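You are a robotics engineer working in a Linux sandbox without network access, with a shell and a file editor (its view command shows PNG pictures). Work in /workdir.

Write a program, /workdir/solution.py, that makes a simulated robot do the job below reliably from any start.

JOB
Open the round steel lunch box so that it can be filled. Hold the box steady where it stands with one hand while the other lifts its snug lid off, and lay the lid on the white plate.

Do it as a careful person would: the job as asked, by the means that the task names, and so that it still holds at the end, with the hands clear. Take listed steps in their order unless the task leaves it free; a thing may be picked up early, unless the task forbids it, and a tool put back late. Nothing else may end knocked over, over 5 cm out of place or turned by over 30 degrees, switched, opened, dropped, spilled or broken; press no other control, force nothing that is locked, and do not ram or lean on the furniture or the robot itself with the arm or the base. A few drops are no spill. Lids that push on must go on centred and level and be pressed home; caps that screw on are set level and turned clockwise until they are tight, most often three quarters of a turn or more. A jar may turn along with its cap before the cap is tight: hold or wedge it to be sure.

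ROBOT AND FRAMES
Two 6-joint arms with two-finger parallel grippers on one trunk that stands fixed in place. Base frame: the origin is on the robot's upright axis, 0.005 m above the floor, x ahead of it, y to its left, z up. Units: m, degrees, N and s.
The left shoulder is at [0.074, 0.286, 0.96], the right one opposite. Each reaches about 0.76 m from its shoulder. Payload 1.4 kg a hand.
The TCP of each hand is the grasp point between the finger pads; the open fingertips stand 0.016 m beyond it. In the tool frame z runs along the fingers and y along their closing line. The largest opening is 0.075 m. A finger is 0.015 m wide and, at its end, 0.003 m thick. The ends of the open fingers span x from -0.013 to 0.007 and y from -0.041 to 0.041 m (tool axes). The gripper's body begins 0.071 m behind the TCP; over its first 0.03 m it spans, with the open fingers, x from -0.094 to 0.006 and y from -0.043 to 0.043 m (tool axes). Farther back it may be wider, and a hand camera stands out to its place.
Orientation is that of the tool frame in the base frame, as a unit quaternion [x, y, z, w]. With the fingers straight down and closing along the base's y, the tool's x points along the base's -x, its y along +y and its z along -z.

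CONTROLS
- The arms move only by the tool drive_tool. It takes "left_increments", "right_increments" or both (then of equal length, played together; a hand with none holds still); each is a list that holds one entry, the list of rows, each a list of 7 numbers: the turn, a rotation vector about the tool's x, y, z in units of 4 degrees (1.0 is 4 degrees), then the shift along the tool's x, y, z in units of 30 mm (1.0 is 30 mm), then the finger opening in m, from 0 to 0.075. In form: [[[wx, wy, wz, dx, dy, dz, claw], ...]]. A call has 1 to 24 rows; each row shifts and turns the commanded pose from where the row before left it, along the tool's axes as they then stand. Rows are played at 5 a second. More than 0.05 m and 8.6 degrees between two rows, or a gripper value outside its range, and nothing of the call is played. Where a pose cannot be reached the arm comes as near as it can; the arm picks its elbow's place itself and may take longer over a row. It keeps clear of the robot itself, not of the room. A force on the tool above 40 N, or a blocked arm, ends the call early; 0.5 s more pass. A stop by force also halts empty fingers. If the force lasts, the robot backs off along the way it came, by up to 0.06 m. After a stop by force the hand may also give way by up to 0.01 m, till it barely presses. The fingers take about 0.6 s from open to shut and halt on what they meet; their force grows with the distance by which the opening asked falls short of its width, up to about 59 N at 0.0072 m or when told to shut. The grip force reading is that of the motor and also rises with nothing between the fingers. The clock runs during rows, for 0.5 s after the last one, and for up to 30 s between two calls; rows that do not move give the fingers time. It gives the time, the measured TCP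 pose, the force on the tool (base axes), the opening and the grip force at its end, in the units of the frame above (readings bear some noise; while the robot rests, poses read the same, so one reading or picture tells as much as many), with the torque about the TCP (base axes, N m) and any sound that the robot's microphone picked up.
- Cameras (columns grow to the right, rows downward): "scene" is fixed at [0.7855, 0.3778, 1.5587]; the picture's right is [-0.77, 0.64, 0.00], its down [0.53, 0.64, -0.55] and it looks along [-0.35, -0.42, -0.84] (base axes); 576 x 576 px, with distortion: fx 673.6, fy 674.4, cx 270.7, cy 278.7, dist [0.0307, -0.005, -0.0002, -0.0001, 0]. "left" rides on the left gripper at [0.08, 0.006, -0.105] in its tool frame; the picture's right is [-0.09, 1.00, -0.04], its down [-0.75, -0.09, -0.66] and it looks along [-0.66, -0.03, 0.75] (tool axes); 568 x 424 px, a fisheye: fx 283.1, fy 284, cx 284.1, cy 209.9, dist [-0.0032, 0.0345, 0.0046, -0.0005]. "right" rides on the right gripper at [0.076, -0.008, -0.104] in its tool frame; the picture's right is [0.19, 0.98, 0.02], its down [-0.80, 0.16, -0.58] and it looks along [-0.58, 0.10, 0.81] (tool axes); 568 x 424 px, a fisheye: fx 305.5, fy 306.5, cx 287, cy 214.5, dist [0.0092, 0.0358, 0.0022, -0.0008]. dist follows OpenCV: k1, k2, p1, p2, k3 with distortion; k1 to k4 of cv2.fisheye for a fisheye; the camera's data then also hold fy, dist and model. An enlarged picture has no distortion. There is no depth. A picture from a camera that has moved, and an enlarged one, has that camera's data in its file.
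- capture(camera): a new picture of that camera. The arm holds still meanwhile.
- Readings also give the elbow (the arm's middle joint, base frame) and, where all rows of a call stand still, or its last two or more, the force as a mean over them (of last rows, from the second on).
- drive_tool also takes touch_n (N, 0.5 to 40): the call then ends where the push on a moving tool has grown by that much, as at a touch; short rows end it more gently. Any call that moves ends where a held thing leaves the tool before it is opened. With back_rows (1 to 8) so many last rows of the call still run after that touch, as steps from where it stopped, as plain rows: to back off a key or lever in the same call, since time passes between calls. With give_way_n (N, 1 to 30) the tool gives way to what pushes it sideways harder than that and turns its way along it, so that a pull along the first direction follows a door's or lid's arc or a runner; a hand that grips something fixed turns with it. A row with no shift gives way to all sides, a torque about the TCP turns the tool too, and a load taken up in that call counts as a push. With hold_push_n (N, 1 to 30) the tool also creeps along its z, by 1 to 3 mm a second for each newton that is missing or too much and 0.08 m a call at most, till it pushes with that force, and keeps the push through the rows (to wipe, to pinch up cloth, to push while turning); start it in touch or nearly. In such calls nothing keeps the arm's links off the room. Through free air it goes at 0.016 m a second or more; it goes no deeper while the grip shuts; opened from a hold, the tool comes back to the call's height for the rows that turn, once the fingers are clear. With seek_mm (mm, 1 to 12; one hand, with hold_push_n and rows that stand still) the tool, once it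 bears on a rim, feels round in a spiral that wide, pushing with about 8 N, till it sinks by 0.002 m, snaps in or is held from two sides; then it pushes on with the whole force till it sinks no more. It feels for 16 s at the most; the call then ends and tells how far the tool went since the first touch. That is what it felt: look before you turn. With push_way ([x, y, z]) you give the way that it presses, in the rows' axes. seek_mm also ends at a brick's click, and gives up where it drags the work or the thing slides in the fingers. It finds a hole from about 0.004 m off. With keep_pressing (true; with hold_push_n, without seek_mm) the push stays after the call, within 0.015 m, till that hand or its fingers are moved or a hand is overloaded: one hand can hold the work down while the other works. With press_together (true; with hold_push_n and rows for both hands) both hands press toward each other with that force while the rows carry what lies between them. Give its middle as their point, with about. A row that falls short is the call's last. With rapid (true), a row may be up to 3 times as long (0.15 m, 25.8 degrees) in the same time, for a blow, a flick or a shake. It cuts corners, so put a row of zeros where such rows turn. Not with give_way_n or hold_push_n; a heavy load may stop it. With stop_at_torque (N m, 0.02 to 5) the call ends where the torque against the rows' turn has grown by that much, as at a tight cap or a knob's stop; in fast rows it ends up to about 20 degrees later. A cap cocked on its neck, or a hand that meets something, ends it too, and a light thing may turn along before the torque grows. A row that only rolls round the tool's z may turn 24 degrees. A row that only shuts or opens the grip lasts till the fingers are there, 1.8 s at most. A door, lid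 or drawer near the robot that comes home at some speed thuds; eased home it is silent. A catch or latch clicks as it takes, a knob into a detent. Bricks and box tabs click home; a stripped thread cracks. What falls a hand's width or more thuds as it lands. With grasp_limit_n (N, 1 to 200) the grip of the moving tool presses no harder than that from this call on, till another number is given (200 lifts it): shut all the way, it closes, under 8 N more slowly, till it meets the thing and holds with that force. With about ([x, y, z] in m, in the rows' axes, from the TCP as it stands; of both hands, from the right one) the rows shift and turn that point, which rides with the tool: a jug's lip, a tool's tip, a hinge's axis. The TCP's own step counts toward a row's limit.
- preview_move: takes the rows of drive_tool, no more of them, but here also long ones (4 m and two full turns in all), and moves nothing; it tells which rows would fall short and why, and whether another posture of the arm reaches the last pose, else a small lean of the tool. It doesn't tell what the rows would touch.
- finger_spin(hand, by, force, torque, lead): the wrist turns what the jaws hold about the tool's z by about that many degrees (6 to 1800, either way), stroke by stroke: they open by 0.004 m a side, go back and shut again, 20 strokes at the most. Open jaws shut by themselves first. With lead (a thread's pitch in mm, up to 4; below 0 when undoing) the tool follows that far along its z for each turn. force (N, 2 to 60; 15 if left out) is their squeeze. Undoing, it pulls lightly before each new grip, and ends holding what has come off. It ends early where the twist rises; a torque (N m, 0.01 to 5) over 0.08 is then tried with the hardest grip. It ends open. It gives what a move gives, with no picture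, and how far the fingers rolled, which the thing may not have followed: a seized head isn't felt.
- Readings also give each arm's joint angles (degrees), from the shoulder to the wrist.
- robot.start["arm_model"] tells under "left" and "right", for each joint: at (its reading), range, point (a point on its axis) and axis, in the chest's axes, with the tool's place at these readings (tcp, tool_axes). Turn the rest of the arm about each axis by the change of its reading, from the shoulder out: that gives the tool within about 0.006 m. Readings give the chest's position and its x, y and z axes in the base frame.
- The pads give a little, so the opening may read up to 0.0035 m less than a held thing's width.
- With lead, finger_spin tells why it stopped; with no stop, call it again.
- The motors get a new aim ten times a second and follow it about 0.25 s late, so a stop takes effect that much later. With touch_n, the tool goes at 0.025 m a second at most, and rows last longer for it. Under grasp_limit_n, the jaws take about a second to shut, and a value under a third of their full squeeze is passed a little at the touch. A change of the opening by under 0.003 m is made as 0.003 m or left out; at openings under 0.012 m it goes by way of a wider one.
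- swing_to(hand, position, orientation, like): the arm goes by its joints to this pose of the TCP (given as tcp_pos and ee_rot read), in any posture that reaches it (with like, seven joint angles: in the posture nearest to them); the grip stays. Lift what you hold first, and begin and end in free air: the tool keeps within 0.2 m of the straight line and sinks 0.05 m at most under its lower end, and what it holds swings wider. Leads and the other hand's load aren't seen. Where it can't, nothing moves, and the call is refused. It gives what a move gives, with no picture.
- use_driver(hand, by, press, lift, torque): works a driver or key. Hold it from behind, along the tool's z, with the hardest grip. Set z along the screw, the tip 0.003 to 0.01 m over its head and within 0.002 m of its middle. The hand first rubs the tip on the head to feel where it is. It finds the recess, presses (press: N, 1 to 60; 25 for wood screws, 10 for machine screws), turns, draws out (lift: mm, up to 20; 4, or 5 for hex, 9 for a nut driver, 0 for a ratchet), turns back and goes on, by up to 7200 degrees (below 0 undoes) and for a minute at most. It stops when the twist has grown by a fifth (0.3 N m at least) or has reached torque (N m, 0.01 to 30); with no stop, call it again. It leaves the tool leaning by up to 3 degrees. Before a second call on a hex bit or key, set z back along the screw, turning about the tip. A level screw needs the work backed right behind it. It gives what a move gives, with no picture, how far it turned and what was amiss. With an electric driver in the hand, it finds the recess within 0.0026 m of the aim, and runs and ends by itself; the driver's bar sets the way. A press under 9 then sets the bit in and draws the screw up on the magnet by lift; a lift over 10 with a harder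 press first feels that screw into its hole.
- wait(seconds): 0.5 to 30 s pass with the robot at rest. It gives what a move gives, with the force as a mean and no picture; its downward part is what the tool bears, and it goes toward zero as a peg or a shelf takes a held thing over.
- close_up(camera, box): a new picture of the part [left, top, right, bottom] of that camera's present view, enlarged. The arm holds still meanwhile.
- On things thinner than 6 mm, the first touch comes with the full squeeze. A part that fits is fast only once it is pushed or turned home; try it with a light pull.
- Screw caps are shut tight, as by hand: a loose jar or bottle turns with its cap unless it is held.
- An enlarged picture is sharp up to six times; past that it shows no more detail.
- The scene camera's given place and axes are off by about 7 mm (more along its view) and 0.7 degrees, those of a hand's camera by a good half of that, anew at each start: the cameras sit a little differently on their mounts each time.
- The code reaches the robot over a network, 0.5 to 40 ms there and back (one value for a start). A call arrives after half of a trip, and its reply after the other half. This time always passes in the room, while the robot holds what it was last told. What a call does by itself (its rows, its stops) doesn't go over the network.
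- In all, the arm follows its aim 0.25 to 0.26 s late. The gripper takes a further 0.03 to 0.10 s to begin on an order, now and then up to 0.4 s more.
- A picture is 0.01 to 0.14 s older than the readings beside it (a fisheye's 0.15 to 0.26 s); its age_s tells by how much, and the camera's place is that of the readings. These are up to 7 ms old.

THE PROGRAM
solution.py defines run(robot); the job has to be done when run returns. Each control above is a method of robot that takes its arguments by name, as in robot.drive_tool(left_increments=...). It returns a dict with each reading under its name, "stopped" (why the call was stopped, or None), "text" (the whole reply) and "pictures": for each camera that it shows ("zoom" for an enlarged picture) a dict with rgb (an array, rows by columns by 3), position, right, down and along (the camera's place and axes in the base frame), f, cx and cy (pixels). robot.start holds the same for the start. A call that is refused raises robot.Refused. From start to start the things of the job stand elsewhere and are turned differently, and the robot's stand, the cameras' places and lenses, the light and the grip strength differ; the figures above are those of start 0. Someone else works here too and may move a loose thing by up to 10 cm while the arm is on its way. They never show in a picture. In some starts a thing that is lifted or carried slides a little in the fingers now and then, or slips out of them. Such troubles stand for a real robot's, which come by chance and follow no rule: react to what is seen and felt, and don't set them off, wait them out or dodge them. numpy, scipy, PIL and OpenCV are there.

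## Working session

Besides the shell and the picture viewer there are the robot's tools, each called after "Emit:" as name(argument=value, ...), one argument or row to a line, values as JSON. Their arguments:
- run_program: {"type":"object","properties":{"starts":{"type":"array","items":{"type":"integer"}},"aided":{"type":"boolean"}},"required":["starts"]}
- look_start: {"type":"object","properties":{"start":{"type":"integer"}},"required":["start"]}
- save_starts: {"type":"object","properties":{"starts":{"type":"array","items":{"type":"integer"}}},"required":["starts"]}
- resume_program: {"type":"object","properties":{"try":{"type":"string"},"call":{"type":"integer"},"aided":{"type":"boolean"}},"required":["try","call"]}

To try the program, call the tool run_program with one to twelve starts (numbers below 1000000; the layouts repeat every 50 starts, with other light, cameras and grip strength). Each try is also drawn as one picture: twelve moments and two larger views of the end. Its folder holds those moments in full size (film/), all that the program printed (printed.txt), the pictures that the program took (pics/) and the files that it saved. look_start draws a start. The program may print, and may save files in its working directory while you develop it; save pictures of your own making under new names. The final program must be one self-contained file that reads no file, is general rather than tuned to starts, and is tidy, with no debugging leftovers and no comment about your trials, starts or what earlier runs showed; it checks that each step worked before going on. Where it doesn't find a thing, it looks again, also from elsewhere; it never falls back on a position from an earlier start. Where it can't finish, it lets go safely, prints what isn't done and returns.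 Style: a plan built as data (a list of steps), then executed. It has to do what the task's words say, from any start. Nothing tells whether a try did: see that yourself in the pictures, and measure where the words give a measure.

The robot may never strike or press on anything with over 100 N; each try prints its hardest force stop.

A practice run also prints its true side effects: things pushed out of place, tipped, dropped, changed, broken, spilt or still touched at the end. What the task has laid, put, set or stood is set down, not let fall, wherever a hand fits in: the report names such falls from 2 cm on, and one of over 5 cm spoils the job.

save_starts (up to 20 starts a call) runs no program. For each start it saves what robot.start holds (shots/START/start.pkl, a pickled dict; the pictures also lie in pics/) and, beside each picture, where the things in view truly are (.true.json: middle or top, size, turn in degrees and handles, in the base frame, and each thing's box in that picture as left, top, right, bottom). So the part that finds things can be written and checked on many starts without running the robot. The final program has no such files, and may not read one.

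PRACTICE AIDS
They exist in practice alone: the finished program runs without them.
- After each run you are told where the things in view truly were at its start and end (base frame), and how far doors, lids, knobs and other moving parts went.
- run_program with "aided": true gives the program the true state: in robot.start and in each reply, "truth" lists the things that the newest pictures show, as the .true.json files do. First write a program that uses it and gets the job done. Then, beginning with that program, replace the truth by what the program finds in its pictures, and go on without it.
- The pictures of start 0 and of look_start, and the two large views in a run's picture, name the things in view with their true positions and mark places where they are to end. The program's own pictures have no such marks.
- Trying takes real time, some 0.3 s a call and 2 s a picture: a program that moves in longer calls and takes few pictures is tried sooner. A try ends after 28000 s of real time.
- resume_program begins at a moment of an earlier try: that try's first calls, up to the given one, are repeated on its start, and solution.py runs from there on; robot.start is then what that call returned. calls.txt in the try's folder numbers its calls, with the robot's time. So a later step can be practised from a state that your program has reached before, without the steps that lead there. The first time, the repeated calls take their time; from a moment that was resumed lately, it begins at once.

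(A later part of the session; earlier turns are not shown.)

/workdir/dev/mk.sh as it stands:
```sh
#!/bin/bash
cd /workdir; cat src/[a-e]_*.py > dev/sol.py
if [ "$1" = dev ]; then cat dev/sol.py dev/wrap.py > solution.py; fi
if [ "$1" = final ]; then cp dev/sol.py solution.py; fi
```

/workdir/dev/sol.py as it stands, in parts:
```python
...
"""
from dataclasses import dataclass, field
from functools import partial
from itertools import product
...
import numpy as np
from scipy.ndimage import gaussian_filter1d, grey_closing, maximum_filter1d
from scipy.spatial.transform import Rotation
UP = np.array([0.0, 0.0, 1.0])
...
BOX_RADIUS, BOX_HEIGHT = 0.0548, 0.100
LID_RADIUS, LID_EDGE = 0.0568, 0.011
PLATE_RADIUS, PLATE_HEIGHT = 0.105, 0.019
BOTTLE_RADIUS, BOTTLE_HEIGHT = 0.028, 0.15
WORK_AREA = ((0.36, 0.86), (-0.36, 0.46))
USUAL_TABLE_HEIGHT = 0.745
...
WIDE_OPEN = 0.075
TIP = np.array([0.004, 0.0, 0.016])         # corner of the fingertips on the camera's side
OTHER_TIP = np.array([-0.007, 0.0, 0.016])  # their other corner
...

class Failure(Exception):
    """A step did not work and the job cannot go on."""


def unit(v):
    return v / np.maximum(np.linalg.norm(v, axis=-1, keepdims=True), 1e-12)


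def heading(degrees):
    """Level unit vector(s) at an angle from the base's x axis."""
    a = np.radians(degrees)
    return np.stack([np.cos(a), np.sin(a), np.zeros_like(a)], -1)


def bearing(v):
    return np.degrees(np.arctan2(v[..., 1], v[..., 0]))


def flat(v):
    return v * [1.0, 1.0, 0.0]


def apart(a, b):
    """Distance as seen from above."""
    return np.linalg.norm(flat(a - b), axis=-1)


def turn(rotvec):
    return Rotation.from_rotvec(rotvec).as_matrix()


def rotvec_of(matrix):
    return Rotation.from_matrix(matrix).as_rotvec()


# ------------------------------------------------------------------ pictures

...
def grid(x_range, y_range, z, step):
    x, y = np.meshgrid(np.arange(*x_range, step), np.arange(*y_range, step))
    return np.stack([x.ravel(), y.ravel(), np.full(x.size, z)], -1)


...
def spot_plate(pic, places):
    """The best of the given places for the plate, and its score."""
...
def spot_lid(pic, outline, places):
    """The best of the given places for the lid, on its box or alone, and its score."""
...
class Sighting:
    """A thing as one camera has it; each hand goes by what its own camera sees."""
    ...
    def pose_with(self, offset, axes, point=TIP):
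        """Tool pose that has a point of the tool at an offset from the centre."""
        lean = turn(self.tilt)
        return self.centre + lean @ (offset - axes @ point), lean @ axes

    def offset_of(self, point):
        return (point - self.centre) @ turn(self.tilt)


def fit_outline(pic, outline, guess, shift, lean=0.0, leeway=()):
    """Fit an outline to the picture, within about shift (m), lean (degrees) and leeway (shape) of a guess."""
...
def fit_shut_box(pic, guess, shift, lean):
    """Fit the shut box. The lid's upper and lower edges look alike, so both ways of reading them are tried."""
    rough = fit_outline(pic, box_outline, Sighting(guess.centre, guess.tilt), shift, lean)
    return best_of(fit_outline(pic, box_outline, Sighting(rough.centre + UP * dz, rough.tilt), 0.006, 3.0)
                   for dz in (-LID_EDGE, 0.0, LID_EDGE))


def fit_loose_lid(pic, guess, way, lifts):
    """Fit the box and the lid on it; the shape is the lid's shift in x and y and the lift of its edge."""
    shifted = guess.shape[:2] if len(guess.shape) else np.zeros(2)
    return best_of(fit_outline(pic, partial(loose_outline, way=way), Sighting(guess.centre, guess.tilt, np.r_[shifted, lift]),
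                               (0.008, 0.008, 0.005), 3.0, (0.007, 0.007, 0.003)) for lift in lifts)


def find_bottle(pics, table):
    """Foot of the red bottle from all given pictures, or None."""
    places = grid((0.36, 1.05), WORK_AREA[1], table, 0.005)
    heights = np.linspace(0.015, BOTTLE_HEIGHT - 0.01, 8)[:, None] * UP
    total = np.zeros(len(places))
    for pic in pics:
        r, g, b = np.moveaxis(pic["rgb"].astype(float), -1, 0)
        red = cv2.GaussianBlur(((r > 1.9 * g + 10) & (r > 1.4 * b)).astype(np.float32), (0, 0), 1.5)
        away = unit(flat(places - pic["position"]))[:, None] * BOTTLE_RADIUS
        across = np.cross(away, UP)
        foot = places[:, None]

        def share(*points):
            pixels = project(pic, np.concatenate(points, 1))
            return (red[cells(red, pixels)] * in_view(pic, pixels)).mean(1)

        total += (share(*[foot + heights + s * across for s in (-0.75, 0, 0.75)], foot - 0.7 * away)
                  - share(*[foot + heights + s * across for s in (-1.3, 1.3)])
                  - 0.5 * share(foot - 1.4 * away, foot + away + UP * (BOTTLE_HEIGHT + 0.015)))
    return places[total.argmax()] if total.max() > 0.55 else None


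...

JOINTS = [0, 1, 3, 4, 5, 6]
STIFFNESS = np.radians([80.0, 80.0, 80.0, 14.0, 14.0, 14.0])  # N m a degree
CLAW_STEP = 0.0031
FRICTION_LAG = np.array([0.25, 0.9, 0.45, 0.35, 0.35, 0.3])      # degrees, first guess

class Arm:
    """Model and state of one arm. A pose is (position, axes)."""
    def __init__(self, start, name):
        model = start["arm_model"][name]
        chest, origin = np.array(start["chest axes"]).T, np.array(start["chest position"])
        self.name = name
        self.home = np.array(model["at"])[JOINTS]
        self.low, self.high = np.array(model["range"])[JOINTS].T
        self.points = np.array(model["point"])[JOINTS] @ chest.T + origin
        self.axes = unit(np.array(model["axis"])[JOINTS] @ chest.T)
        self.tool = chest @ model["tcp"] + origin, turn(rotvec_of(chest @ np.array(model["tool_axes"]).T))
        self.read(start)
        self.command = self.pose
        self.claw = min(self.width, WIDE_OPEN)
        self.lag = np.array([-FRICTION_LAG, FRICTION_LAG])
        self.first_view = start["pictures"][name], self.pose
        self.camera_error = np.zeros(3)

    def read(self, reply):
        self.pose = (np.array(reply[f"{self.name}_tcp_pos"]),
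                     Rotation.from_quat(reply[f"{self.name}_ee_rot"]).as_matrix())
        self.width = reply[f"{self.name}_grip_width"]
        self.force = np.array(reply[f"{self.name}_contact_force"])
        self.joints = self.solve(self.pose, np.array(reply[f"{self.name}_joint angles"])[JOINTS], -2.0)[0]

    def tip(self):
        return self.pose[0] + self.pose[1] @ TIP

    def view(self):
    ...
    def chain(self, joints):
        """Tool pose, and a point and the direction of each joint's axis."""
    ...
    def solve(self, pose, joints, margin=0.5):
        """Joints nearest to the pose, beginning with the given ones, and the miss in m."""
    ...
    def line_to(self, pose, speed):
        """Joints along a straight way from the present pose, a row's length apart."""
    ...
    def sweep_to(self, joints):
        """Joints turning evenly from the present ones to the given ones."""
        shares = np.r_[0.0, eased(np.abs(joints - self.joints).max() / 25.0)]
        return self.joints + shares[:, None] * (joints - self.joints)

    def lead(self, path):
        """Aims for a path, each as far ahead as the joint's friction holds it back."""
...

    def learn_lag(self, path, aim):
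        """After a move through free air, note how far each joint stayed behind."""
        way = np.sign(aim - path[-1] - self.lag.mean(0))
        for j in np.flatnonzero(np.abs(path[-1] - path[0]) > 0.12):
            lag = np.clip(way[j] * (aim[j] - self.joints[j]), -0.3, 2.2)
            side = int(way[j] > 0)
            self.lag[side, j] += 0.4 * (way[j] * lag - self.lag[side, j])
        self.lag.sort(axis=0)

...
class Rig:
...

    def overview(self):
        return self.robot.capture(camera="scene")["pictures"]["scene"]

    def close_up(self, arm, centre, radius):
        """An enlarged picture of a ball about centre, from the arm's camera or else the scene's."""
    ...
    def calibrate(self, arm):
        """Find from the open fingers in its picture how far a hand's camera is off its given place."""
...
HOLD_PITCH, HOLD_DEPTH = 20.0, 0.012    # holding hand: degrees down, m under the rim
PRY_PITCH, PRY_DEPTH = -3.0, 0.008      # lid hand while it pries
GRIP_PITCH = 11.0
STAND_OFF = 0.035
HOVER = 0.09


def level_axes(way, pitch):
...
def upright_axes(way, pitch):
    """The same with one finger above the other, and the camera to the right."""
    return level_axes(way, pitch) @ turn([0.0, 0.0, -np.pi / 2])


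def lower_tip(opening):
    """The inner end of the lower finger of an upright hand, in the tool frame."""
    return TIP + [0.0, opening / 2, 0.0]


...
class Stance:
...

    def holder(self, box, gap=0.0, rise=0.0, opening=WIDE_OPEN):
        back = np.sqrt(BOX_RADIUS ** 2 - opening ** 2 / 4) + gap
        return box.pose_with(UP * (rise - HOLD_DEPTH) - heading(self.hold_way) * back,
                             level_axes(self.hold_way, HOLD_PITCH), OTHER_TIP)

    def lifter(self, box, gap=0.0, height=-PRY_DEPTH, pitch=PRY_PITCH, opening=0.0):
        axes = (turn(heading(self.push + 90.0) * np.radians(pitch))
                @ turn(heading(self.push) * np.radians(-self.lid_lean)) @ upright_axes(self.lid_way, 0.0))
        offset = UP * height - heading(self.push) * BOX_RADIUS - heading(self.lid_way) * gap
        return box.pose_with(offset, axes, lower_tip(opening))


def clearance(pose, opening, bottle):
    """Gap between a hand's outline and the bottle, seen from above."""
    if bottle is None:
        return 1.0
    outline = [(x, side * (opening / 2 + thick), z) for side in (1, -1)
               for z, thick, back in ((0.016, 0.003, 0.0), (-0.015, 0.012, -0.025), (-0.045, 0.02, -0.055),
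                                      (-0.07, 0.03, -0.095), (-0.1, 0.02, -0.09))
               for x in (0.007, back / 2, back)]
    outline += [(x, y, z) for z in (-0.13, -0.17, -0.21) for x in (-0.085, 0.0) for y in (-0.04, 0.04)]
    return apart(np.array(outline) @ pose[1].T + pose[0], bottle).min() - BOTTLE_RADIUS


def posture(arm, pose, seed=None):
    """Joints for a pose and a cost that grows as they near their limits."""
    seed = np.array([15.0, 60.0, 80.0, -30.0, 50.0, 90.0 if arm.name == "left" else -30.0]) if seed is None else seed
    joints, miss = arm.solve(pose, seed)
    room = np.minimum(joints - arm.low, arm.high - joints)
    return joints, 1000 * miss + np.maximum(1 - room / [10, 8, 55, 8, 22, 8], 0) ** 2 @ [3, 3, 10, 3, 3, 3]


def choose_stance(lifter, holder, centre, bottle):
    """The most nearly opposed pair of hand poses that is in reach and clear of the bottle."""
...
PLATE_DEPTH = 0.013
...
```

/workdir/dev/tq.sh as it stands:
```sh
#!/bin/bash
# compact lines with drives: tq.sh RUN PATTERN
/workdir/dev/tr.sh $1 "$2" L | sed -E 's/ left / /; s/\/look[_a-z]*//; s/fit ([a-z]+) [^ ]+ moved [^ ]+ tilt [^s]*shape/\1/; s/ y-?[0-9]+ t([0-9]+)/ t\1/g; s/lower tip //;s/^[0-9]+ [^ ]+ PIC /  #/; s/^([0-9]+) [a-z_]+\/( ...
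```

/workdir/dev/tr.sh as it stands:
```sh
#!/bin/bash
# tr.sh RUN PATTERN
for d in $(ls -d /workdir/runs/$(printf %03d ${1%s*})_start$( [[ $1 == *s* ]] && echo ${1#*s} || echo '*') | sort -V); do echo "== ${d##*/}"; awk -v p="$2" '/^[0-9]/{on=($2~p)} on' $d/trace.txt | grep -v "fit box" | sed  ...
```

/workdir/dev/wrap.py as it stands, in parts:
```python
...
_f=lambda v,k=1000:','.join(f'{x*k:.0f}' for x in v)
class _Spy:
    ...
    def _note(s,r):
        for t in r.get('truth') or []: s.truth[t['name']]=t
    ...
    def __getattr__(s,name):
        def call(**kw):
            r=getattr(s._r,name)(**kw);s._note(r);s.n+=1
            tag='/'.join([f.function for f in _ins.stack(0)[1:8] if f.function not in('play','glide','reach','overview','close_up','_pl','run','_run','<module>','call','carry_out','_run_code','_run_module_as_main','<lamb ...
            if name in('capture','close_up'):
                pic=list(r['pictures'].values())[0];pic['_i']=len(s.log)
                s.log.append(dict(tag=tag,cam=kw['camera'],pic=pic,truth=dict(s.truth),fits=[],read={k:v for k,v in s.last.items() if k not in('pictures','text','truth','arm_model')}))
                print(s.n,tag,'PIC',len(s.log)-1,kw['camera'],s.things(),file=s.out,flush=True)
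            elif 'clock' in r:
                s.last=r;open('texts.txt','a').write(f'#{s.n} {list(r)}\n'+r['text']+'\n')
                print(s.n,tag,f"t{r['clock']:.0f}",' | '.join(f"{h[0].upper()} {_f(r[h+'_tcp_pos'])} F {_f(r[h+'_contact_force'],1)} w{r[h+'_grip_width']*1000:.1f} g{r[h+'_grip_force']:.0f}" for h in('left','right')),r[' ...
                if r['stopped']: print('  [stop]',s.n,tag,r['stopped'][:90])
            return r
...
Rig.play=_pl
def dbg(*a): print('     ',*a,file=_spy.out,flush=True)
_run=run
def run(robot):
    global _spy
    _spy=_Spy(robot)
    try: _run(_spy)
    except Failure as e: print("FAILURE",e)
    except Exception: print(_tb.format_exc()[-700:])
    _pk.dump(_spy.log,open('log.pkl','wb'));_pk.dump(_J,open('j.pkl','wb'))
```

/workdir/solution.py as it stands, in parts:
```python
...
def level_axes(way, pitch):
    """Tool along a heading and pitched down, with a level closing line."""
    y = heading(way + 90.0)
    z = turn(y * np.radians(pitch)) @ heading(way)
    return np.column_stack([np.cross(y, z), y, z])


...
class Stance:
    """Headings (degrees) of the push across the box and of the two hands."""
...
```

```bash
cd /workdir && python3 - <<'E'
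p='src/a_head.py'
s=open(p).read()
s=s.replace('''class Failure(Exception):
    """A step did not work and the job cannot go on."""
''','''class Setback(Exception):
    """A step did not work."""


def require(condition, otherwise):
    if not condition:
        raise Setback(otherwise)
''')
s=s.replace("from dataclasses import dataclass, field\n","from contextlib import suppress\nfrom dataclasses import dataclass, field, replace\n")
s=s.replace("from scipy.ndimage","from scipy.interpolate import interp1d\nfrom scipy.ndimage")
s+='''def distance(pose, other):
    """How far apart two poses are (m); a degree of turn counts as about a millimetre."""
    return max(np.linalg.norm(pose[0] - other[0]), 0.07 * np.linalg.norm(rotvec_of(pose[1] @ other[1].T)))


'''
open(p,'w').write(s)

p='src/c_motion.py'
s=open(p).read()
s=s.replace("        self.command = self.pose\n","        self.aim = self.parked = self.joints\n")
s=s.replace("self.home","self.zero")
s=s.replace('''    def tip(self):
        return self.pose[0] + self.pose[1] @ TIP
''','''    def place_of(self, point):
        return self.pose[0] + self.pose[1] @ point
''')
a=s.index("    def learn_lag");b=s.index("    def overview")
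s=s[:a]+'''    def learn_lag(self, path):
        """After a move through free air, note how far each joint stayed behind."""
        way = np.sign(self.aim - path[-1] - self.lag.mean(0))
        behind = np.clip(way * (self.aim - self.joints), 0.0, 2.2 * FRICTION_LAG)
        for j in np.flatnonzero(np.abs(path[-1] - path[0]) > 0.12):
            side = int(way[j] > 0)
            self.lag[side, j] += 0.4 * (way[j] * behind[j] - self.lag[side, j])

    def lean_to(self, pose, force, point, count):
        """Aims that end so far past a pose that the soft joints push with a force at a point."""
        joints = self.solve(pose, self.joints)[0]
        _, points, axes = self.chain(joints)
        strain = np.cross(axes, point - points) @ force / STIFFNESS
        return np.linspace(self.aim, joints + self.lag.mean(0) + strain, count + 1)[1:]

    def rows(self, aims, claw):
        """Rows for drive_tool from aim to aim; the fingers go to claw in steps that they can make."""
        positions, axes = map(np.array, zip(*(self.chain(aim)[0] for aim in aims)))
        turns = rotvec_of(axes[:-1].transpose(0, 2, 1) @ axes[1:])
        shifts = np.einsum("ni,nij->nj", np.diff(positions, axis=0), axes[:-1])
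        steps = np.clip(abs(claw - self.claw) // CLAW_STEP, 1, len(turns))
        shares = np.ceil(np.arange(1, len(aims)) * steps / len(turns)) / steps
        claws = np.clip(self.claw + shares * (claw - self.claw), 0.0, WIDE_OPEN)
        return np.column_stack([np.degrees(turns) / 4, shifts / 0.03, claws])


def eased(seconds):
    """Shares of a way, one for each row, with a soft start and end."""
    count = max(3, int(np.ceil(5 * seconds)))
    return 0.5 - 0.5 * np.cos(np.pi * np.arange(1, count + 1) / count)


def calls_for(aims, claws, count):
    """Cut joint aims into calls of drive_tool: for each, its rows and last aim by arm."""
    count = max([count, *map(len, aims.values())])
    paths = {arm: [arm.aim, *aims.get(arm, [])] for arm in {**aims, **claws}}
    times = np.arange(count + 1.0)
    curves = {arm: interp1d(times, path + path[-1:] * (count + 1 - len(path)), axis=0) for arm, path in paths.items()}
    while True:
        rows = {arm: arm.rows(curve(times), claws.get(arm, arm.claw)) for arm, curve in curves.items()}
        sizes = np.linalg.norm([own[:, :6].reshape(-1, 2, 3) for own in rows.values()], axis=-1)
        too_long = (sizes > [2.0, 1.5]).any((0, 2))
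        if not too_long.any():
            break
        times = np.sort(np.r_[times, (times[:-1] + times[1:])[too_long] / 2])
    return [{arm: (rows[arm][first:first + 24], curves[arm](times[:first + 25][-1])) for arm in paths}
            for first in range(0, len(times) - 1, 24)]


def increments(call):
    return {f"{arm.name}_increments": [rows.tolist()] for arm, (rows, _) in call.items()}


class Rig:
    """The robot's two arms and its cameras."""

    def __init__(self, robot):
        self.robot = robot
        self.left, self.right = Arm(robot.start, "left"), Arm(robot.start, "right")

    def in_reach(self, call):
        return "fall short" not in self.robot.preview_move(**increments(call))["text"]

    def play(self, aims, claws=None, count=1):
        """Play joint aims and finger openings, by arm, over at least count rows."""
        for call in calls_for(aims, claws or {}, count):
            require(self.in_reach(call), "a move is out of reach")
            reply = self.robot.drive_tool(**increments(call))
            self.left.read(reply)
            self.right.read(reply)
            for arm, (rows, aim) in call.items():
                arm.aim, arm.claw = arm.joints if reply["stopped"] else aim, rows[-1, 6]
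            require(not reply["stopped"], reply["stopped"])

    def glide(self, poses, claws=None, speed=0.06, free=True):
        """Move straight to the poses; free says that nothing is touched on the way."""
        paths = {arm: arm.line_to(pose, speed) for arm, pose in poses.items()}
        self.play({arm: arm.lead(path) for arm, path in paths.items()}, claws)
        for arm in poses if free else ():
            arm.learn_lag(paths[arm])

    def sweep(self, joints):
        """Turn the joints evenly to the given ones, and open the fingers."""
        self.play({arm: arm.lead(arm.sweep_to(own)) for arm, own in joints.items()}, dict.fromkeys(joints, WIDE_OPEN))

    def reach(self, poses, claws=None, speed=0.06, within=0.002):
        """Glide through free air and make up what is missing."""
        for _ in range(3):
            self.glide(poses, claws, speed)
            poses = {arm: pose for arm, pose in poses.items() if distance(arm.pose, pose) > within}
            if not poses:
                break

'''+s[b:]
s=s.replace("CLAW_STEP = 0.0031\n","").replace("JOINTS = [0, 1, 3, 4, 5, 6]\n","JOINTS = [0, 1, 3, 4, 5, 6]\nCLAW_STEP = 0.0031\n")
open(p,'w').write(s)

p='src/d_plan.py'
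s=open(p).read()
s=s.replace("PRY_PITCH, PRY_DEPTH = -3.0, 0.008 ","PRY_PITCH, PRY_DEPTH = -3.0, 0.010 ")
s=s.replace("""        offset = UP * height - heading(self.push) * BOX_RADIUS - heading(self.lid_way) * gap
""","""        square = min(gap, 0.012)
        offset = UP * height - heading(self.push) * (BOX_RADIUS + square) - heading(self.lid_way) * (gap - square)
""")
s=s.replace("""    def holder(self, box, gap=0.0, rise=0.0, opening=WIDE_OPEN):
        back = np.sqrt(BOX_RADIUS ** 2 - opening ** 2 / 4) + gap""","""    def holder(self, box, gap=0.0, rise=0.0):
        back = np.sqrt(BOX_RADIUS ** 2 - WIDE_OPEN ** 2 / 4) + gap""")
s+='''def lay_pose(plate, way, lid, height):
    """Pose that has the held lid sloping down to its far edge, so high above the plate's floor."""
    far_edge = lid + [0.0, 0.0, LID_RADIUS]
    offset = heading(way) * (LID_RADIUS - 0.005) + UP * (height - PLATE_DEPTH)
    return plate.pose_with(offset, upright_axes(way, LAY_PITCH), far_edge)


def choose_lay_way(arm, plate, lid, bottle):
    """The heading from which the lid is best laid on the plate."""
    def cost(way):
        poses = [lay_pose(plate, way, lid, height) for height in (0.0, CARRY_HEIGHT)]
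        return (sum(posture(arm, pose, arm.joints)[1] for pose in poses) + ((way + 35) / 40) ** 2
                + 6 * max(1 - clearance(poses[0], LID_EDGE, bottle) / 0.045, 0) ** 2)

    return min(np.arange(-75.0, 16.0, 10.0), key=cost)


def choose_detour(start, end, lid, bottle):
    """A pose between two others by way of which hand and lid keep clear of the bottle."""
    def between(a, b, share):
        return a[0] + share * (b[0] - a[0]), turn(share * rotvec_of(b[1] @ a[1].T)) @ a[1]

    def room(pose):
        return min(clearance(pose, LID_EDGE, bottle), apart(pose[0] + pose[1] @ lid, bottle) - LID_RADIUS - BOTTLE_RADIUS)

    def least_room(via):
        return min(0.04, *(room(between(via, pose, share)) for pose in (start, end) for share in (0.0, 0.3, 0.6)))

    position, axes = between(start, end, 0.4)
    position[2] = start[0][2]
    return max(((position - [back, 0.0, 0.0], axes) for back in (0.0, 0.015, 0.03, 0.045)), key=least_room)


'''
s=s.replace('''    if bottle is None:
        return 1.0
''','')
s=s.replace("GRIP_PITCH = 11.0\n","GRIP_PITCH, GRIP_DEPTH = 11.0, 0.027    # the same while it takes the lid, m in from the wall\nLAY_PITCH, LEAVE_PITCH = 22.0, 42.0     # while it sets the lid down and slips out from under it\n")
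s=s.replace("HOVER = 0.09\n","HOVER = 0.09\nCARRY_HEIGHT = 0.115\n")
open(p,'w').write(s)

p='src/b_vision.py'
s=open(p).read()
s=s.replace('from all given pictures, or None."""','from all given pictures; far away if they show none."""').replace("0.55 else None","0.55 else np.array([2.0, 0.0, table])")
open(p,'w').write(s)
p='src/a_head.py'
s=open(p).read()
s=s.replace("PLATE_RADIUS, PLATE_HEIGHT = 0.105, 0.019","PLATE_RADIUS, PLATE_HEIGHT, PLATE_DEPTH = 0.105, 0.019, 0.013")
open(p,'w').write(s)
E
cat > src/e_job.py <<'E'
# ------------------------------------------------------------------- the job

SHUT, LOOSE, HELD, LAID = "shut", "loose", "held", "laid"
PUSHES = (27.0, 32.0, 37.0)  # N asked of each arm, by attempt


class Job:
    """What is known of the things, and the steps that work on them."""

    def __init__(self, robot):
        self.rig = Rig(robot)
        self.lifter, self.holder = self.arms = self.rig.left, self.rig.right
        self.state = SHUT
        self.box = self.plate = self.bottle = None  # places by the scene's camera
        self.seen = {}                              # the box by each hand's camera
        self.stance = self.contacts = None
        self.push = 0.0
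        self.attempts = 0
        self.pitch = PRY_PITCH
        self.lid = self.dish = self.lay_way = None  # the held lid in the tool frame; the plate by the hand's camera

    # looking

    def look(self, arm, shift=0.008, lean=3.0):
        box = self.seen[arm]
        box = fit_shut_box(self.rig.close_up(arm, box.centre - UP * 0.04, 0.095 + shift), box, shift, lean)
        require(box.score > 0.28, f"the {arm.name} camera does not show the box where it was")
        self.seen[arm] = box
        dbg(self, arm)

    def lid_lift(self, *likely):
        """Look how far the lid's edge is up."""
        box = self.seen[self.lifter]
        box = fit_loose_lid(self.rig.close_up(self.lifter, box.centre - UP * 0.03, 0.1), box, self.stance.push, likely)
        require(box.score > 0.24, "the left camera does not show the box where it was")
        self.seen[self.lifter] = box
        dbg(self, self.lifter)
        return box.shape[2]

    def fingertip(self):
        """The lifter's lower tip against the box: depth under the rim, bearing of the box's middle, and pitch."""
        box, arm = self.seen[self.lifter], self.lifter
        offset = box.offset_of(arm.place_of(lower_tip(arm.width)))
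        return -offset[2], bearing(-offset), np.degrees(np.arcsin(arm.pose[1][:, 1] @ turn(box.tilt) @ unit(flat(offset))))

    # moving

    def home_in(self, places, claws=None):
        """Move and look by turns until the hands' own cameras show them at their places by the box."""
        for _ in range(3):
            self.rig.reach({arm: place(self.seen[arm]) for arm, place in places.items()}, claws)
            for arm in places:
                self.look(arm)
            misses = {arm: distance(arm.pose, place(self.seen[arm])) for arm, place in places.items()}
            places = {arm: place for arm, place in places.items() if misses[arm] > 0.0035}
            if not places:
                break
        require(max(misses.values()) < 0.007, "a hand does not get to its place by the box")

    def leaning(self, push, count):
        return {arm: arm.lean_to(pose, sign * push * heading(self.stance.push), self.seen[arm].centre - UP * PRY_DEPTH, count)
                for (arm, pose), sign in zip(self.contacts.items(), (1, -1))}

    def press(self, push, claws=None, count=6):
        """Press the box between the hands."""
        self.push = max(push, self.push)
        self.rig.play(self.leaning(push, count), claws)
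        self.push = push

    def relax(self):
        if self.push > 3.0:
            self.rig.play({}, {self.holder: WIDE_OPEN})
            self.press(1.0, count=8)

    def withdraw(self):
        """Take the hands back along their fingers, up, and to where they were parked."""
        with suppress(Setback):
            self.relax()
        self.push = 0.0
        out = [arm for arm in self.arms if np.abs(arm.joints - arm.parked).max() > 5.0]
        low = [arm for arm in out if arm.pose[0][2] < self.box[2] + HOVER - 0.03]
        if low:
            self.rig.glide({arm: (arm.pose[0] - 0.04 * flat(arm.pose[1][:, 2]), arm.pose[1]) for arm in low},
                           speed=0.04, free=False)
            self.rig.glide({arm: (flat(arm.pose[0]) + UP * (self.box[2] + HOVER + 0.02), arm.pose[1]) for arm in low}, speed=0.1)
        if out:
            self.rig.sweep({arm: arm.parked for arm in out})

    # the steps

    def survey(self):
        self.withdraw()
        pic = self.rig.overview()
        self.plate, score = spot_plate(pic, grid(*WORK_AREA, USUAL_TABLE_HEIGHT + PLATE_HEIGHT, 0.004))
        require(score > 0.3, "the plate is not to be seen")
        places = grid(*WORK_AREA, USUAL_TABLE_HEIGHT + BOX_HEIGHT, 0.003)
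        self.box, score = spot_lid(pic, box_outline, places[apart(places, self.plate) > 0.12])
        self.bottle = find_bottle({**self.rig.robot.start["pictures"], "scene": pic}.values(), USUAL_TABLE_HEIGHT)

    def hover(self):
        box = self.seen[self.lifter] = Sighting(self.box)
        stance, _ = choose_stance(*self.arms, self.box, self.bottle)
        poses = stance.lifter(box, 0.05, HOVER, 10.0), stance.holder(box, 0.05, HOVER)
        self.rig.sweep({arm: posture(arm, pose)[0] for arm, pose in zip(self.arms, poses)})
        for arm in self.arms:
            self.rig.calibrate(arm)
        self.look(self.lifter, 0.035, 6.0)
        self.seen[self.holder] = Sighting(flat(self.seen[self.lifter].centre) + UP * self.box[2])
        self.stance, _ = choose_stance(*self.arms, self.seen[self.holder].centre, self.bottle)
        dbg(self)

    def close_in(self):
        self.relax()
        stance, seen = self.stance, self.seen
        self.rig.glide({self.lifter: stance.lifter(seen[self.lifter], STAND_OFF, 0.008, 2.0),
                        self.holder: stance.holder(seen[self.holder], STAND_OFF, 0.018)},
                       {self.lifter: 0.0, self.holder: WIDE_OPEN}, speed=0.08)
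        self.look(self.holder, 0.03, 7.0)
        self.look(self.lifter, 0.02, 5.0)
        self.home_in({self.lifter: partial(stance.lifter, gap=0.009), self.holder: partial(stance.holder, gap=0.009)})

    def hold(self):
        stance, box = self.stance, self.seen[self.lifter]
        self.contacts = {self.lifter: stance.lifter(box), self.holder: stance.holder(self.seen[self.holder])}
        self.press(2.0)
        self.press(13.0)
        self.check_hold()
        wanted = PUSHES[min(self.attempts, len(PUSHES) - 1)]
        pushes = (push for push in np.arange(wanted, 13.0, -1.0)
                  if all(map(self.rig.in_reach, calls_for(self.leaning(push + 1.5, 16), {}, 1))))
        self.press(next(pushes, 13.0))
        self.rig.play({}, {self.holder: WIDE_OPEN - CLAW_STEP})
        pitch = PRY_PITCH
        for _ in range(3):
            miss = self.check_hold() - PRY_PITCH
            if abs(miss) < 1.0:
                break
            pitch -= miss
            self.contacts[self.lifter] = stance.lifter(box, pitch=pitch)
            self.press(self.push, count=4)

    def check_hold(self):
        """Make sure that the box stands squarely between the hands; gives the lifter's pitch."""
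        self.look(self.lifter, 0.012, 5.0)
        depth, way, pitch = self.fingertip()
        squeeze = (self.holder.force - self.lifter.force) @ heading(self.stance.push) / 2
        require(squeeze > 0.4 * self.push, "the box is not between the hands")
        require(0.004 < depth < 0.018 and abs(way - self.stance.push) < 22 and abs(pitch - PRY_PITCH) < 6,
                "the fingertips do not bear well on the box")
        return pitch

    def pry(self):
        self.attempts += 1
        position, axes = self.contacts[self.lifter]
        spread = self.fingertip()[0] + 0.004
        for _ in range(2):
            self.contacts[self.lifter] = position - axes[:, 1] * (spread / 2 + 0.002), axes
            self.press(self.push, {self.lifter: spread}, count=10)
            if self.lid_lift(0.0, 0.005, 0.01) > 0.003:
                self.state = LOOSE
                return
            spread += 0.004
        raise Setback("the lid has not come up")

    def slip_under(self):
        self.relax()
        arm, stance = self.lifter, replace(self.stance, lid_lean=0.0)
        place = partial(stance.lifter, height=-0.009, pitch=GRIP_PITCH, opening=WIDE_OPEN)
        self.rig.glide({arm: (arm.pose[0] - heading(stance.push) * 0.02, arm.pose[1])}, speed=0.03, free=False)
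        self.home_in({arm: partial(place, gap=0.011)}, {arm: WIDE_OPEN})
        self.contacts[arm] = place(self.seen[arm])
        self.press(2.0)
        self.look(arm)
        self.rig.play({}, {arm: max(WIDE_OPEN - 2 * (self.fingertip()[0] + 0.011), 0.026)}, count=10)
        lift = self.lid_lift(0.0, 0.005, 0.01, 0.015)
        if lift < 0.004:
            self.state = SHUT
        require(self.state == LOOSE, "the fingertip has not lifted the lid's edge")

    def grip(self):
        arm, stance = self.lifter, replace(self.stance, lid_lean=0.0)
        self.rig.glide({arm: stance.lifter(self.seen[arm], -GRIP_DEPTH, 0.011, GRIP_PITCH, arm.claw)}, speed=0.02, free=False)
        self.rig.play({}, {arm: 0.0}, count=8)
        require(0.007 < arm.width < 0.018, "the lid is not between the fingers")
        self.state = HELD
        self.lid = (self.seen[arm].centre + heading(stance.push) * 0.006 - arm.pose[0]) @ arm.pose[1]
        self.lid[1] = arm.width / 2 + 0.001

    def check_grip(self):
        """Make sure that the lid is still in the fingers, and see how it sits there."""
        arm = self.lifter
        require(arm.width > 0.006, "the lid has slipped out")
        guess = Sighting(arm.place_of(self.lid), np.cross(arm.pose[1][:, 1], UP))
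        lid = fit_outline(self.rig.close_up(arm, guess.centre, 0.09), lid_outline, guess, (0.012, 0.012, 0.006), 3.0)
        dbg(self.lid * 1000, (lid.centre - arm.pose[0]) @ arm.pose[1] * 1000)
        if lid.score > 0.4:
            self.lid[::2] = ((lid.centre - arm.pose[0]) @ arm.pose[1])[::2]

    def lift(self):
        arm = self.lifter
        self.rig.glide({arm: (arm.pose[0] + UP * 0.05 - heading(self.stance.lid_way) * 0.025, arm.pose[1])}, speed=0.03)
        self.check_grip()

    def carry(self):
        arm, box = self.lifter, self.seen[self.lifter]
        self.dish = Sighting(self.plate + box.centre - self.box, box.tilt)
        self.lay_way = choose_lay_way(arm, self.dish, self.lid, self.bottle)
        end = lay_pose(self.dish, self.lay_way, self.lid, CARRY_HEIGHT)
        for pose in choose_detour(arm.pose, end, self.lid, self.bottle), end:
            self.rig.glide({arm: pose}, speed=0.08)

    def lower(self):
        arm = self.lifter
        for height, shift in (0.035, 0.03), (0.0, 0.01):
            self.dish = fit_outline(self.rig.close_up(arm, self.dish.centre, 0.14), plate_outline, self.dish, shift, 4.0)
            require(self.dish.score > 0.4, "the plate is not where it was")
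            self.rig.glide({arm: lay_pose(self.dish, self.lay_way, self.lid, height)}, speed=0.04, free=height > 0)
            if height:
                self.check_grip()

    def let_go(self):
        """Lower the lid's near edge on the lower finger and draw that out from under it."""
        arm, way = self.lifter, heading(self.lay_way)
        position, axes = lay_pose(self.dish, self.lay_way, self.lid, 0.0)
        near = flat(self.dish.offset_of(position + axes @ lower_tip(LID_EDGE)))
        self.state = LAID
        for back, height in (0.012, 0.005), (0.037, 0.007), (0.072, 0.09):
            pose = self.dish.pose_with(near - way * back + UP * (height - PLATE_DEPTH),
                                       upright_axes(self.lay_way, LEAVE_PITCH), lower_tip(0.05))
            self.rig.glide({arm: pose}, {arm: 0.05}, speed=0.03, free=False)

    def inspect(self):
        self.withdraw()
        self.rig.overview()
        self.rig.close_up(None, self.plate, 0.14)


@dataclass
class Step:
    name: str
    action: object
    states: tuple  # states of the lid in which it is needed
    fallback: object  # the action to go back to if it fails


ANY = (SHUT, LOOSE, HELD, LAID)
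PLAN = [
    Step("find the box and the plate", Job.survey, ANY, Job.survey),
    Step("bring the hands over the box", Job.hover, (SHUT, LOOSE), Job.survey),
    Step("put the hands on both sides of the box", Job.close_in, (SHUT, LOOSE), Job.survey),
    Step("hold the box", Job.hold, (SHUT,), Job.close_in),
    Step("pry the lid loose", Job.pry, (SHUT,), Job.close_in),
    Step("get a finger under the lid", Job.slip_under, (LOOSE,), Job.close_in),
    Step("grip the lid", Job.grip, (LOOSE,), Job.survey),
    Step("lift the lid off", Job.lift, (HELD,), Job.survey),
    Step("carry the lid to the plate", Job.carry, (HELD,), Job.survey),
    Step("lower the lid on to the plate", Job.lower, (HELD,), Job.survey),
    Step("let go of the lid", Job.let_go, (HELD,), Job.inspect),
    Step("see that the lid lies on the plate", Job.inspect, ANY, Job.survey),
]


def run(robot):
    job = Job(robot)
    actions = [step.action for step in PLAN]
    index = setbacks = 0
    while index < len(PLAN):
        step = PLAN[index]
        try:
            if job.state in step.states:
                step.action(job)
            index += 1
        except (Setback, robot.Refused) as why:
            print(f"Could not {step.name}: {why}")
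            setbacks += 1
            if setbacks > 2 or job.state == HELD:
                return
            index = actions.index(step.fallback)
E
python3 - <<'E'
p='/workdir/dev/wrap.py'
s=open(p).read()
s=s.replace("except Failure as e","except Setback as e")
s=s.replace("def dbg(*a): print('     ',*a,file=_spy.out,flush=True)",'''def dbg(*a):
    if isinstance(a[0],Job):
        j=a[0]
        if len(a)==1: a=('stance',*map(int,vars(j.stance).values()),'bottle',_f(j.bottle))
        else:
            arm=a[1];o=j.seen[arm].offset_of(arm.place_of(lower_tip(arm.width) if arm is j.lifter else OTHER_TIP))
            a=('s%.2f r%.0f z%.1f a%.0f'%(j.seen[arm].score,np.hypot(*o[:2])*1000,o[2]*1000,bearing(-o))+(' p%.1f'%j.fingertip()[2] if arm is j.lifter else ''),)
    print('     ',*a,file=_spy.out,flush=True)''')
s=s.replace("            r=getattr(s._r,name)(**kw);s._note(r);s.n+=1\n","            r=getattr(s._r,name)(**kw);s.n+=1\n            if name=='preview_move':\n                if 'short' in r['text']: open('texts.txt','a').write(f'#{s.n} '+r['text']+'\\n')\n                return r\n            s._note(r)\n")
s=s.replace("s.last=r;open('texts.txt','a').write(f'#{s.n} {list(r)}\\n'+r['text']+'\\n')","s.last=r;open('texts.txt','a').write(''.join(f'#{s.n} {l}\\n' for l in r['text'].split('\\n') if not l.startswith(('left_','right_','clock','chest','truth','left joints','right joints'))))")
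open(p,'w').write(s)
E
bash dev/mk.sh dev; python3 -m pyflakes dev/sol.py 2>&1 | head
```

```text
python3.13: No module named pyflakes
```

Emit:
run_program(
  starts=[11],
  aided=true,
)

```text
start 11: the program ran to its end; ended at 60 s after 89 calls; force stops 0; side effects: tiffin is still touched; tiffin/cap is still touched; picture: runs/028_start11/film.png
truly, at the start (base frame, m): steel lunch box middle [0.717, -0.053, 0.799], turned 0.0 degrees; snack plate middle [0.614, 0.139, 0.759], turned -4.0 degrees
truly, at the end (base frame, m): steel lunch box middle [0.724, -0.054, 0.799], turned 15.0 degrees; snack plate middle [0.614, 0.139, 0.759], turned -4.0 degrees; lunch box lid middle [0.724, -0.054, 0.858], turned 15.0 degrees; ketchup bottle middle [0.758, 0.058, 0.829], turned -2.0 degrees; nozzle cap middle [0.758, 0.058, 0.936], turned -2.0 degrees; jar cap middle [0.824, 0.001, 0.823], turned -122.0 degrees; oregano jar middle [0.824, 0.001, 0.78], turned -122.0 degrees; jar cap middle [0.86, 0.139, 0.823], turned 61.0 degrees; chilli flakes jar middle [0.86, 0.139, 0.78], turned 61.0 degrees; fork middle [0.92, 0.057, 0.833], turned 149.0 degrees; spoon middle [0.944, 0.015, 0.833], turned -90.0 degrees; cutlery holder middle [0.944, 0.042, 0.807], turned 10.0 degrees; spoon middle [0.968, 0.056, 0.833], turned 30.0 degrees; fan of folded napkins middle [1.026, 0.094, 0.81], turned 91.0 degrees; napkin holder middle [1.034, 0.071, 0.79], turned 91.0 degrees; fan of folded napkins middle [1.042, 0.048, 0.815], turned 91.0 degrees
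Could not hold the box: a move is out of reach
Could not hold the box: a move is out of reach
Could not hold the box: a move is out of reach
```

```bash
cd /workdir && dev/tq.sh 28 . | sed -E 's/ lid [^|]*//g' | sed -n '2,20p'; cut -c1-200 runs/028_start11/texts.txt | head -8
```

```text
3 sweep L 634,26,931 F -7,2,1 w74.9 g0 
5 sweep L 664,44,937 F -3,1,3 w74.9 g0 | #1 box 717,-53,799 t0| finger  0.55 | #2 right box 717,-53,799 t0| finger  0.58 | #3 box 717,-53,799 t0| s0.40 r104 z70.9 a-61 p8.5 | stance -80 -40 0 65 bottle 760,45,745
10 close_in t14 L 684,39,833 F -8,2,6 w0.0 g40 | #4 right box 717,-53,799 t0| s0.57 r82 z-1.7 a69 | #5 box 717,-53,799 t0| s0.54 r84 z-21.6 a-73 p0.6
14 home_in L 698,19,844 F -8,3,4 w0.0 g39 
16 home_in L 699,22,844 F 1,-1,0 w0.0 g39 | #6 box 717,-53,799 t0| s0.47 r62 z-8.0 a-79 p-2.9 | #7 right box 717,-53,799 t0| s0.53 r49 z-11.3 a68
20 press L 701,13,850 F -3,2,3 w0.0 g39 
22 press L 700,8,849 F 5,9,-2 w0.0 g39 | #8 box 715,-52,799 t0| s0.44 r55 z-4.5 a-85 p-0.9
27 relax L 700,8,849 F 1,10,-0 w0.0 g39 
29 press L 702,14,843 F 4,-0,-1 w0.0 g39 
31 close_in t27 L 675,34,861 F 2,-1,-0 w0.0 g38 | #9 right box 714,-52,799 t0| s0.58 r71 z2.0 a64 | #10 box 714,-52,799 t0| s0.44 r79 z7.5 a-64 p-1.0
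35 home_in L 698,26,842 F -11,3,4 w0.0 g39 
37 home_in L 698,26,843 F -7,2,3 w0.0 g39 
39 home_in L 698,26,843 F -6,1,3 w0.0 g39 | #11 box 714,-52,799 t0| s0.49 r67 z-9.8 a-83 p-2.7 | #12 right box 714,-52,799 t0| s0.49 r51 z-8.9 a68
43 home_in L 696,24,841 F 2,1,2 w0.0 g40 
45 home_in L 696,22,842 F 6,-0,-4 w0.0 g40 
47 home_in L 696,22,842 F 6,-1,-4 w0.0 g40 | #13 box 714,-52,799 t0| s0.48 r64 z-11.1 a-80 p-3.3 | #14 right box 714,-52,799 t0| s0.53 r51 z-15.6 a63
51 home_in L 696,22,842 F 6,-0,-3 w0.0 g39 
53 home_in L 696,22,842 F 5,1,-4 w0.0 g39 
55 home_in L 696,22,842 F 6,-0,-3 w0.0 g40 | #15 right box 714,-52,799 t0| s0.52 r50 z-16.9 a63
#25 left hand would fall short: row 3, 4 (row 3: the arm would meet the other arm; short by 0.008 m and 1.0 degrees; another posture of the arm reaches the last pose)
right hand would fall short: row 3, 4 (row 3: the arm would meet the other arm; short by 0.008 m and 1.0 degrees; another posture of the arm reaches the last pose)
#63 left hand would fall short: row 3, 4 (row 3: the arm would meet the other arm; short by 0.01 m and 1.0 degrees; another posture of the arm reaches the last pose)
right hand would fall short: row 3, 4 (row 3: the arm would meet the other arm; short by 0.008 m and 1.0 degrees; another posture of the arm reaches the last pose)
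#89 left hand would fall short: row 3, 4 (row 3: the arm would meet the other arm; short by 0.009 m and 1.0 degrees; another posture of the arm reaches the last pose)
right hand would fall short: row 3, 4 (row 3: the arm would meet the other arm; short by 0.008 m and 1.0 degrees; another posture of the arm reaches the last pose)
```

```bash
cd /workdir && grep -l "press_together\|hold_push" dev/*.py; bash dev/mk.sh dev; cat >> solution.py <<'E'
import re
def long_rows(arm,aims,claw):
    rows=[];p,R=arm.pose
    for a in aims:
        p2,R2=arm.chain(a)[0]
        rows.append([*(np.degrees(rotvec_of(R.T@R2))/4).tolist(),*((p2-p)@R/0.03).tolist(),claw]);p,R=p2,R2
    return rows
def _run(robot):
    rig=Rig(robot);out=open('cap.txt','w');L,R=rig.left,rig.right
    c=np.array([.56,.04,.87]);pr=(c,level_axes(91,15.));qr=posture(R,pr)[0];qh=posture(R,(c+[0,-.2,.05],pr[1]))[0]
    ra=[*np.linspace(R.joints,qh,5)[1:],qr]+[qr]*19
    for dz in np.arange(.06,-.11,-.02):
        line=[]
        for dx in np.arange(-.1,.11,.025):
            Q=[posture(L,(c+[dx,-d,dz],upright_axes(-62,-3.)))[0] for d in np.r_[-.12,np.arange(19)*.012]]
            t=robot._r.preview_move(left_increments=[long_rows(L,[*np.linspace(L.joints,Q[0],5)[1:],*Q],0.)],right_increments=[long_rows(R,ra,.075)])['text']
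            m=re.search(r'left hand would fall short: row ([\d, ]+)',t)
            b=[int(x) for x in m.group(1).split(',')] if m else []
            line.append(''.join('#' if i in b else '.' for i in range(6,25)))
        print('%4.0f'%(dz*1000),*line,file=out,flush=True)
E
```

```text
(no output)
```

Emit:
run_program(
  starts=[11],
  aided=true,
)

```text
start 11: the program ran to its end; ended at 3 s after 81 calls; force stops 0; side effects: none; picture: runs/029_start11/film.png
truly, at the start (base frame, m): steel lunch box middle [0.717, -0.053, 0.799], turned 0.0 degrees; snack plate middle [0.614, 0.139, 0.759], turned -4.0 degrees
truly, at the end (base frame, m): steel lunch box middle [0.717, -0.053, 0.799], turned 0.0 degrees; snack plate middle [0.614, 0.139, 0.759], turned -4.0 degrees
```

```bash
cd /workdir && cat runs/029_start11/cap.txt
```

```text
  60 .............###### ...........######## ..........######### ..........######### ........########### .........########## ..........######### ............####### ............#######
  40 ..................# ................### .............###### .........########## .........########## .........########## ...........######## ...........######## ............#######
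  20 ................... ..................# ...............#### ..........######### .........########## ..........######### ...........######## ..........######### ...........########
  -0 ................... ................... ................### ...........######## ..........######### ...........######## ...........######## ..........######### ...........########
 -20 ................... ................... ..................# ...........######## ...........######## ............####### ...........######## ...........######## ...........########
 -40 ................... ................... ..................# ............####### ...........######## ...........######## ............####### ...........######## ...........########
 -60 ................... ................... ................... ............####### ...........######## ...........######## .............###### ...........######## ...........########
 -80 ................... ................... ................... ............####### ...........######## ...........######## .............###### ...........######## ...........########
-100 ................... ................... ................... ................... ................... ................... ..................# ............####### ...........########
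```

```bash
cd /workdir && bash dev/mk.sh dev; cat >> solution.py <<'E'
import re
def long_rows(arm,aims,claw):
    rows=[];p,R=arm.pose
    for a in aims:
        p2,R2=arm.chain(a)[0]
        rows.append([*(np.degrees(rotvec_of(R.T@R2))/4).tolist(),*((p2-p)@R/0.03).tolist(),claw]);p,R=p2,R2
    return rows
def _run(robot):
    global HOLD_PITCH
    rig=Rig(robot);out=open('cap.txt','w');L,R=rig.left,rig.right
    for c in ([.717,-.053,.849],[.672,.019,.836]):
      c=np.array(c);box=Sighting(c);F=np.arange(16,34,2.)
      for HOLD_PITCH,push,lw,hw in product((10.,20.,30.),(-75.,-85.,-95.),(-45.,-55.) if c[0]>.7 else (-55.,-65.),(60.,70.) if c[0]>.7 else (70.,80.)):
        st=Stance(push,lw,0.,hw);kw={};el=[];P=[]
        for arm,pose,hov,sg in((L,st.lifter(box),st.lifter(box,.05,.09,10),1),(R,st.holder(box),st.holder(box,.05,.09),-1)):
            q=posture(arm,pose)[0];qh=posture(arm,hov)[0];q0=arm.joints;arm.joints=q;el.append(q[2])
            A=[arm.lean_to(pose,sg*f*heading(st.push),c-UP*.011,1)[0] for f in F];arm.joints=q0;P.append(np.array([arm.chain(a)[0][0] for a in A]))
            A=list(np.repeat(A,2,0));A=[q]+A[:-1] if sg>0 else A
            kw[arm.name+'_increments']=[long_rows(arm,[*np.linspace(q0,qh,6)[1:],q,*A],0. if sg>0 else .075)]
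        t=robot._r.preview_move(**kw)['text'];b=[int(x) for x in re.findall(r'short: row (\d+)',t)]
        n=(min(b)-7)//2 if b else 9
        print('%.0f/%.0f/%.0f/%.0f e%.0f,%.0f cap %d x%.0f'%(HOLD_PITCH,push,lw,hw,*el,14+2*n,(P[1]-P[0])[max(n-1,0),1]*1000),file=out,flush=True)
E
```

```text
(no output)
```

Emit:
run_program(
  starts=[11],
  aided=true,
)

```text
start 11: the program ran to its end; ended at 3 s after 72 calls; force stops 0; side effects: none; picture: runs/030_start11/film.png
truly, at the start (base frame, m): steel lunch box middle [0.717, -0.053, 0.799], turned 0.0 degrees; snack plate middle [0.614, 0.139, 0.759], turned -4.0 degrees
truly, at the end (base frame, m): steel lunch box middle [0.717, -0.053, 0.799], turned 0.0 degrees; snack plate middle [0.614, 0.139, 0.759], turned -4.0 degrees
```

```bash
cd /workdir && cat runs/030_start11/cap.txt | paste -d'|' - - - -
```

```text
10/-75/-45/60 e51,66 cap 24 x126|10/-75/-45/70 e51,44 cap 32 x186|10/-75/-55/60 e21,66 cap 22 x103|10/-75/-55/70 e21,44 cap 24 x113
10/-85/-45/60 e44,66 cap 20 x100|10/-85/-45/70 e44,44 cap 22 x112|10/-85/-55/60 e8,66 cap 22 x112|10/-85/-55/70 e8,44 cap 22 x104
10/-95/-45/60 e36,66 cap 20 x104|10/-95/-45/70 e36,44 cap 20 x97|10/-95/-55/60 e5,66 cap 22 x114|10/-95/-55/70 e5,44 cap 22 x106
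20/-75/-45/60 e51,57 cap 24 x132|20/-75/-45/70 e51,20 cap 22 x107|20/-75/-55/60 e21,57 cap 22 x108|20/-75/-55/70 e21,20 cap 24 x120
20/-85/-45/60 e44,57 cap 20 x104|20/-85/-45/70 e44,20 cap 20 x97|20/-85/-55/60 e8,57 cap 22 x117|20/-85/-55/70 e8,20 cap 24 x129
20/-95/-45/60 e36,57 cap 20 x109|20/-95/-45/70 e36,20 cap 20 x102|20/-95/-55/60 e5,57 cap 20 x99|20/-95/-55/70 e5,20 cap 22 x112
30/-75/-45/60 e51,40 cap 22 x119|30/-75/-45/70 e51,22 cap 24 x130|30/-75/-55/60 e21,40 cap 22 x114|30/-75/-55/70 e21,22 cap 22 x106
30/-85/-45/60 e44,40 cap 20 x111|30/-85/-45/70 e44,22 cap 20 x102|30/-85/-55/60 e8,40 cap 22 x124|30/-85/-55/70 e8,22 cap 24 x135
30/-95/-45/60 e36,40 cap 20 x116|30/-95/-45/70 e36,22 cap 20 x107|30/-95/-55/60 e5,40 cap 20 x106|30/-95/-55/70 e5,22 cap 22 x118
10/-75/-55/70 e65,66 cap 26 x103|10/-75/-55/80 e65,43 cap 26 x99|10/-75/-65/70 e46,66 cap 28 x116|10/-75/-65/80 e46,43 cap 26 x97
10/-85/-55/70 e60,66 cap 26 x112|10/-85/-55/80 e60,43 cap 26 x108|10/-85/-65/70 e38,66 cap 32 x157|10/-85/-65/80 e38,43 cap 26 x105
10/-95/-55/70 e55,66 cap 28 x131|10/-95/-55/80 e55,43 cap 32 x158|10/-95/-65/70 e25,66 cap 26 x111|10/-95/-65/80 e25,43 cap 32 x155
20/-75/-55/70 e65,58 cap 32 x155|20/-75/-55/80 e65,14 cap 26 x106|20/-75/-65/70 e46,58 cap 26 x108|20/-75/-65/80 e46,14 cap 28 x120
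20/-85/-55/70 e60,58 cap 26 x119|20/-85/-55/80 e60,14 cap 26 x115|20/-85/-65/70 e38,58 cap 26 x116|20/-85/-65/80 e38,14 cap 24 x95
20/-95/-55/70 e55,58 cap 28 x138|20/-95/-55/80 e55,14 cap 28 x134|20/-95/-65/70 e25,58 cap 26 x118|20/-95/-65/80 e25,14 cap 26 x113
30/-75/-55/70 e65,43 cap 24 x102|30/-75/-55/80 e65,21 cap 24 x95|30/-75/-65/70 e46,43 cap 26 x116|30/-75/-65/80 e46,21 cap 26 x109
30/-85/-55/70 e60,43 cap 26 x128|30/-85/-55/80 e60,21 cap 26 x121|30/-85/-65/70 e38,43 cap 26 x126|30/-85/-65/80 e38,21 cap 26 x118
30/-95/-55/70 e55,43 cap 26 x131|30/-95/-55/80 e55,21 cap 28 x141|30/-95/-65/70 e25,43 cap 24 x110|30/-95/-65/80 e25,21 cap 24 x103
```

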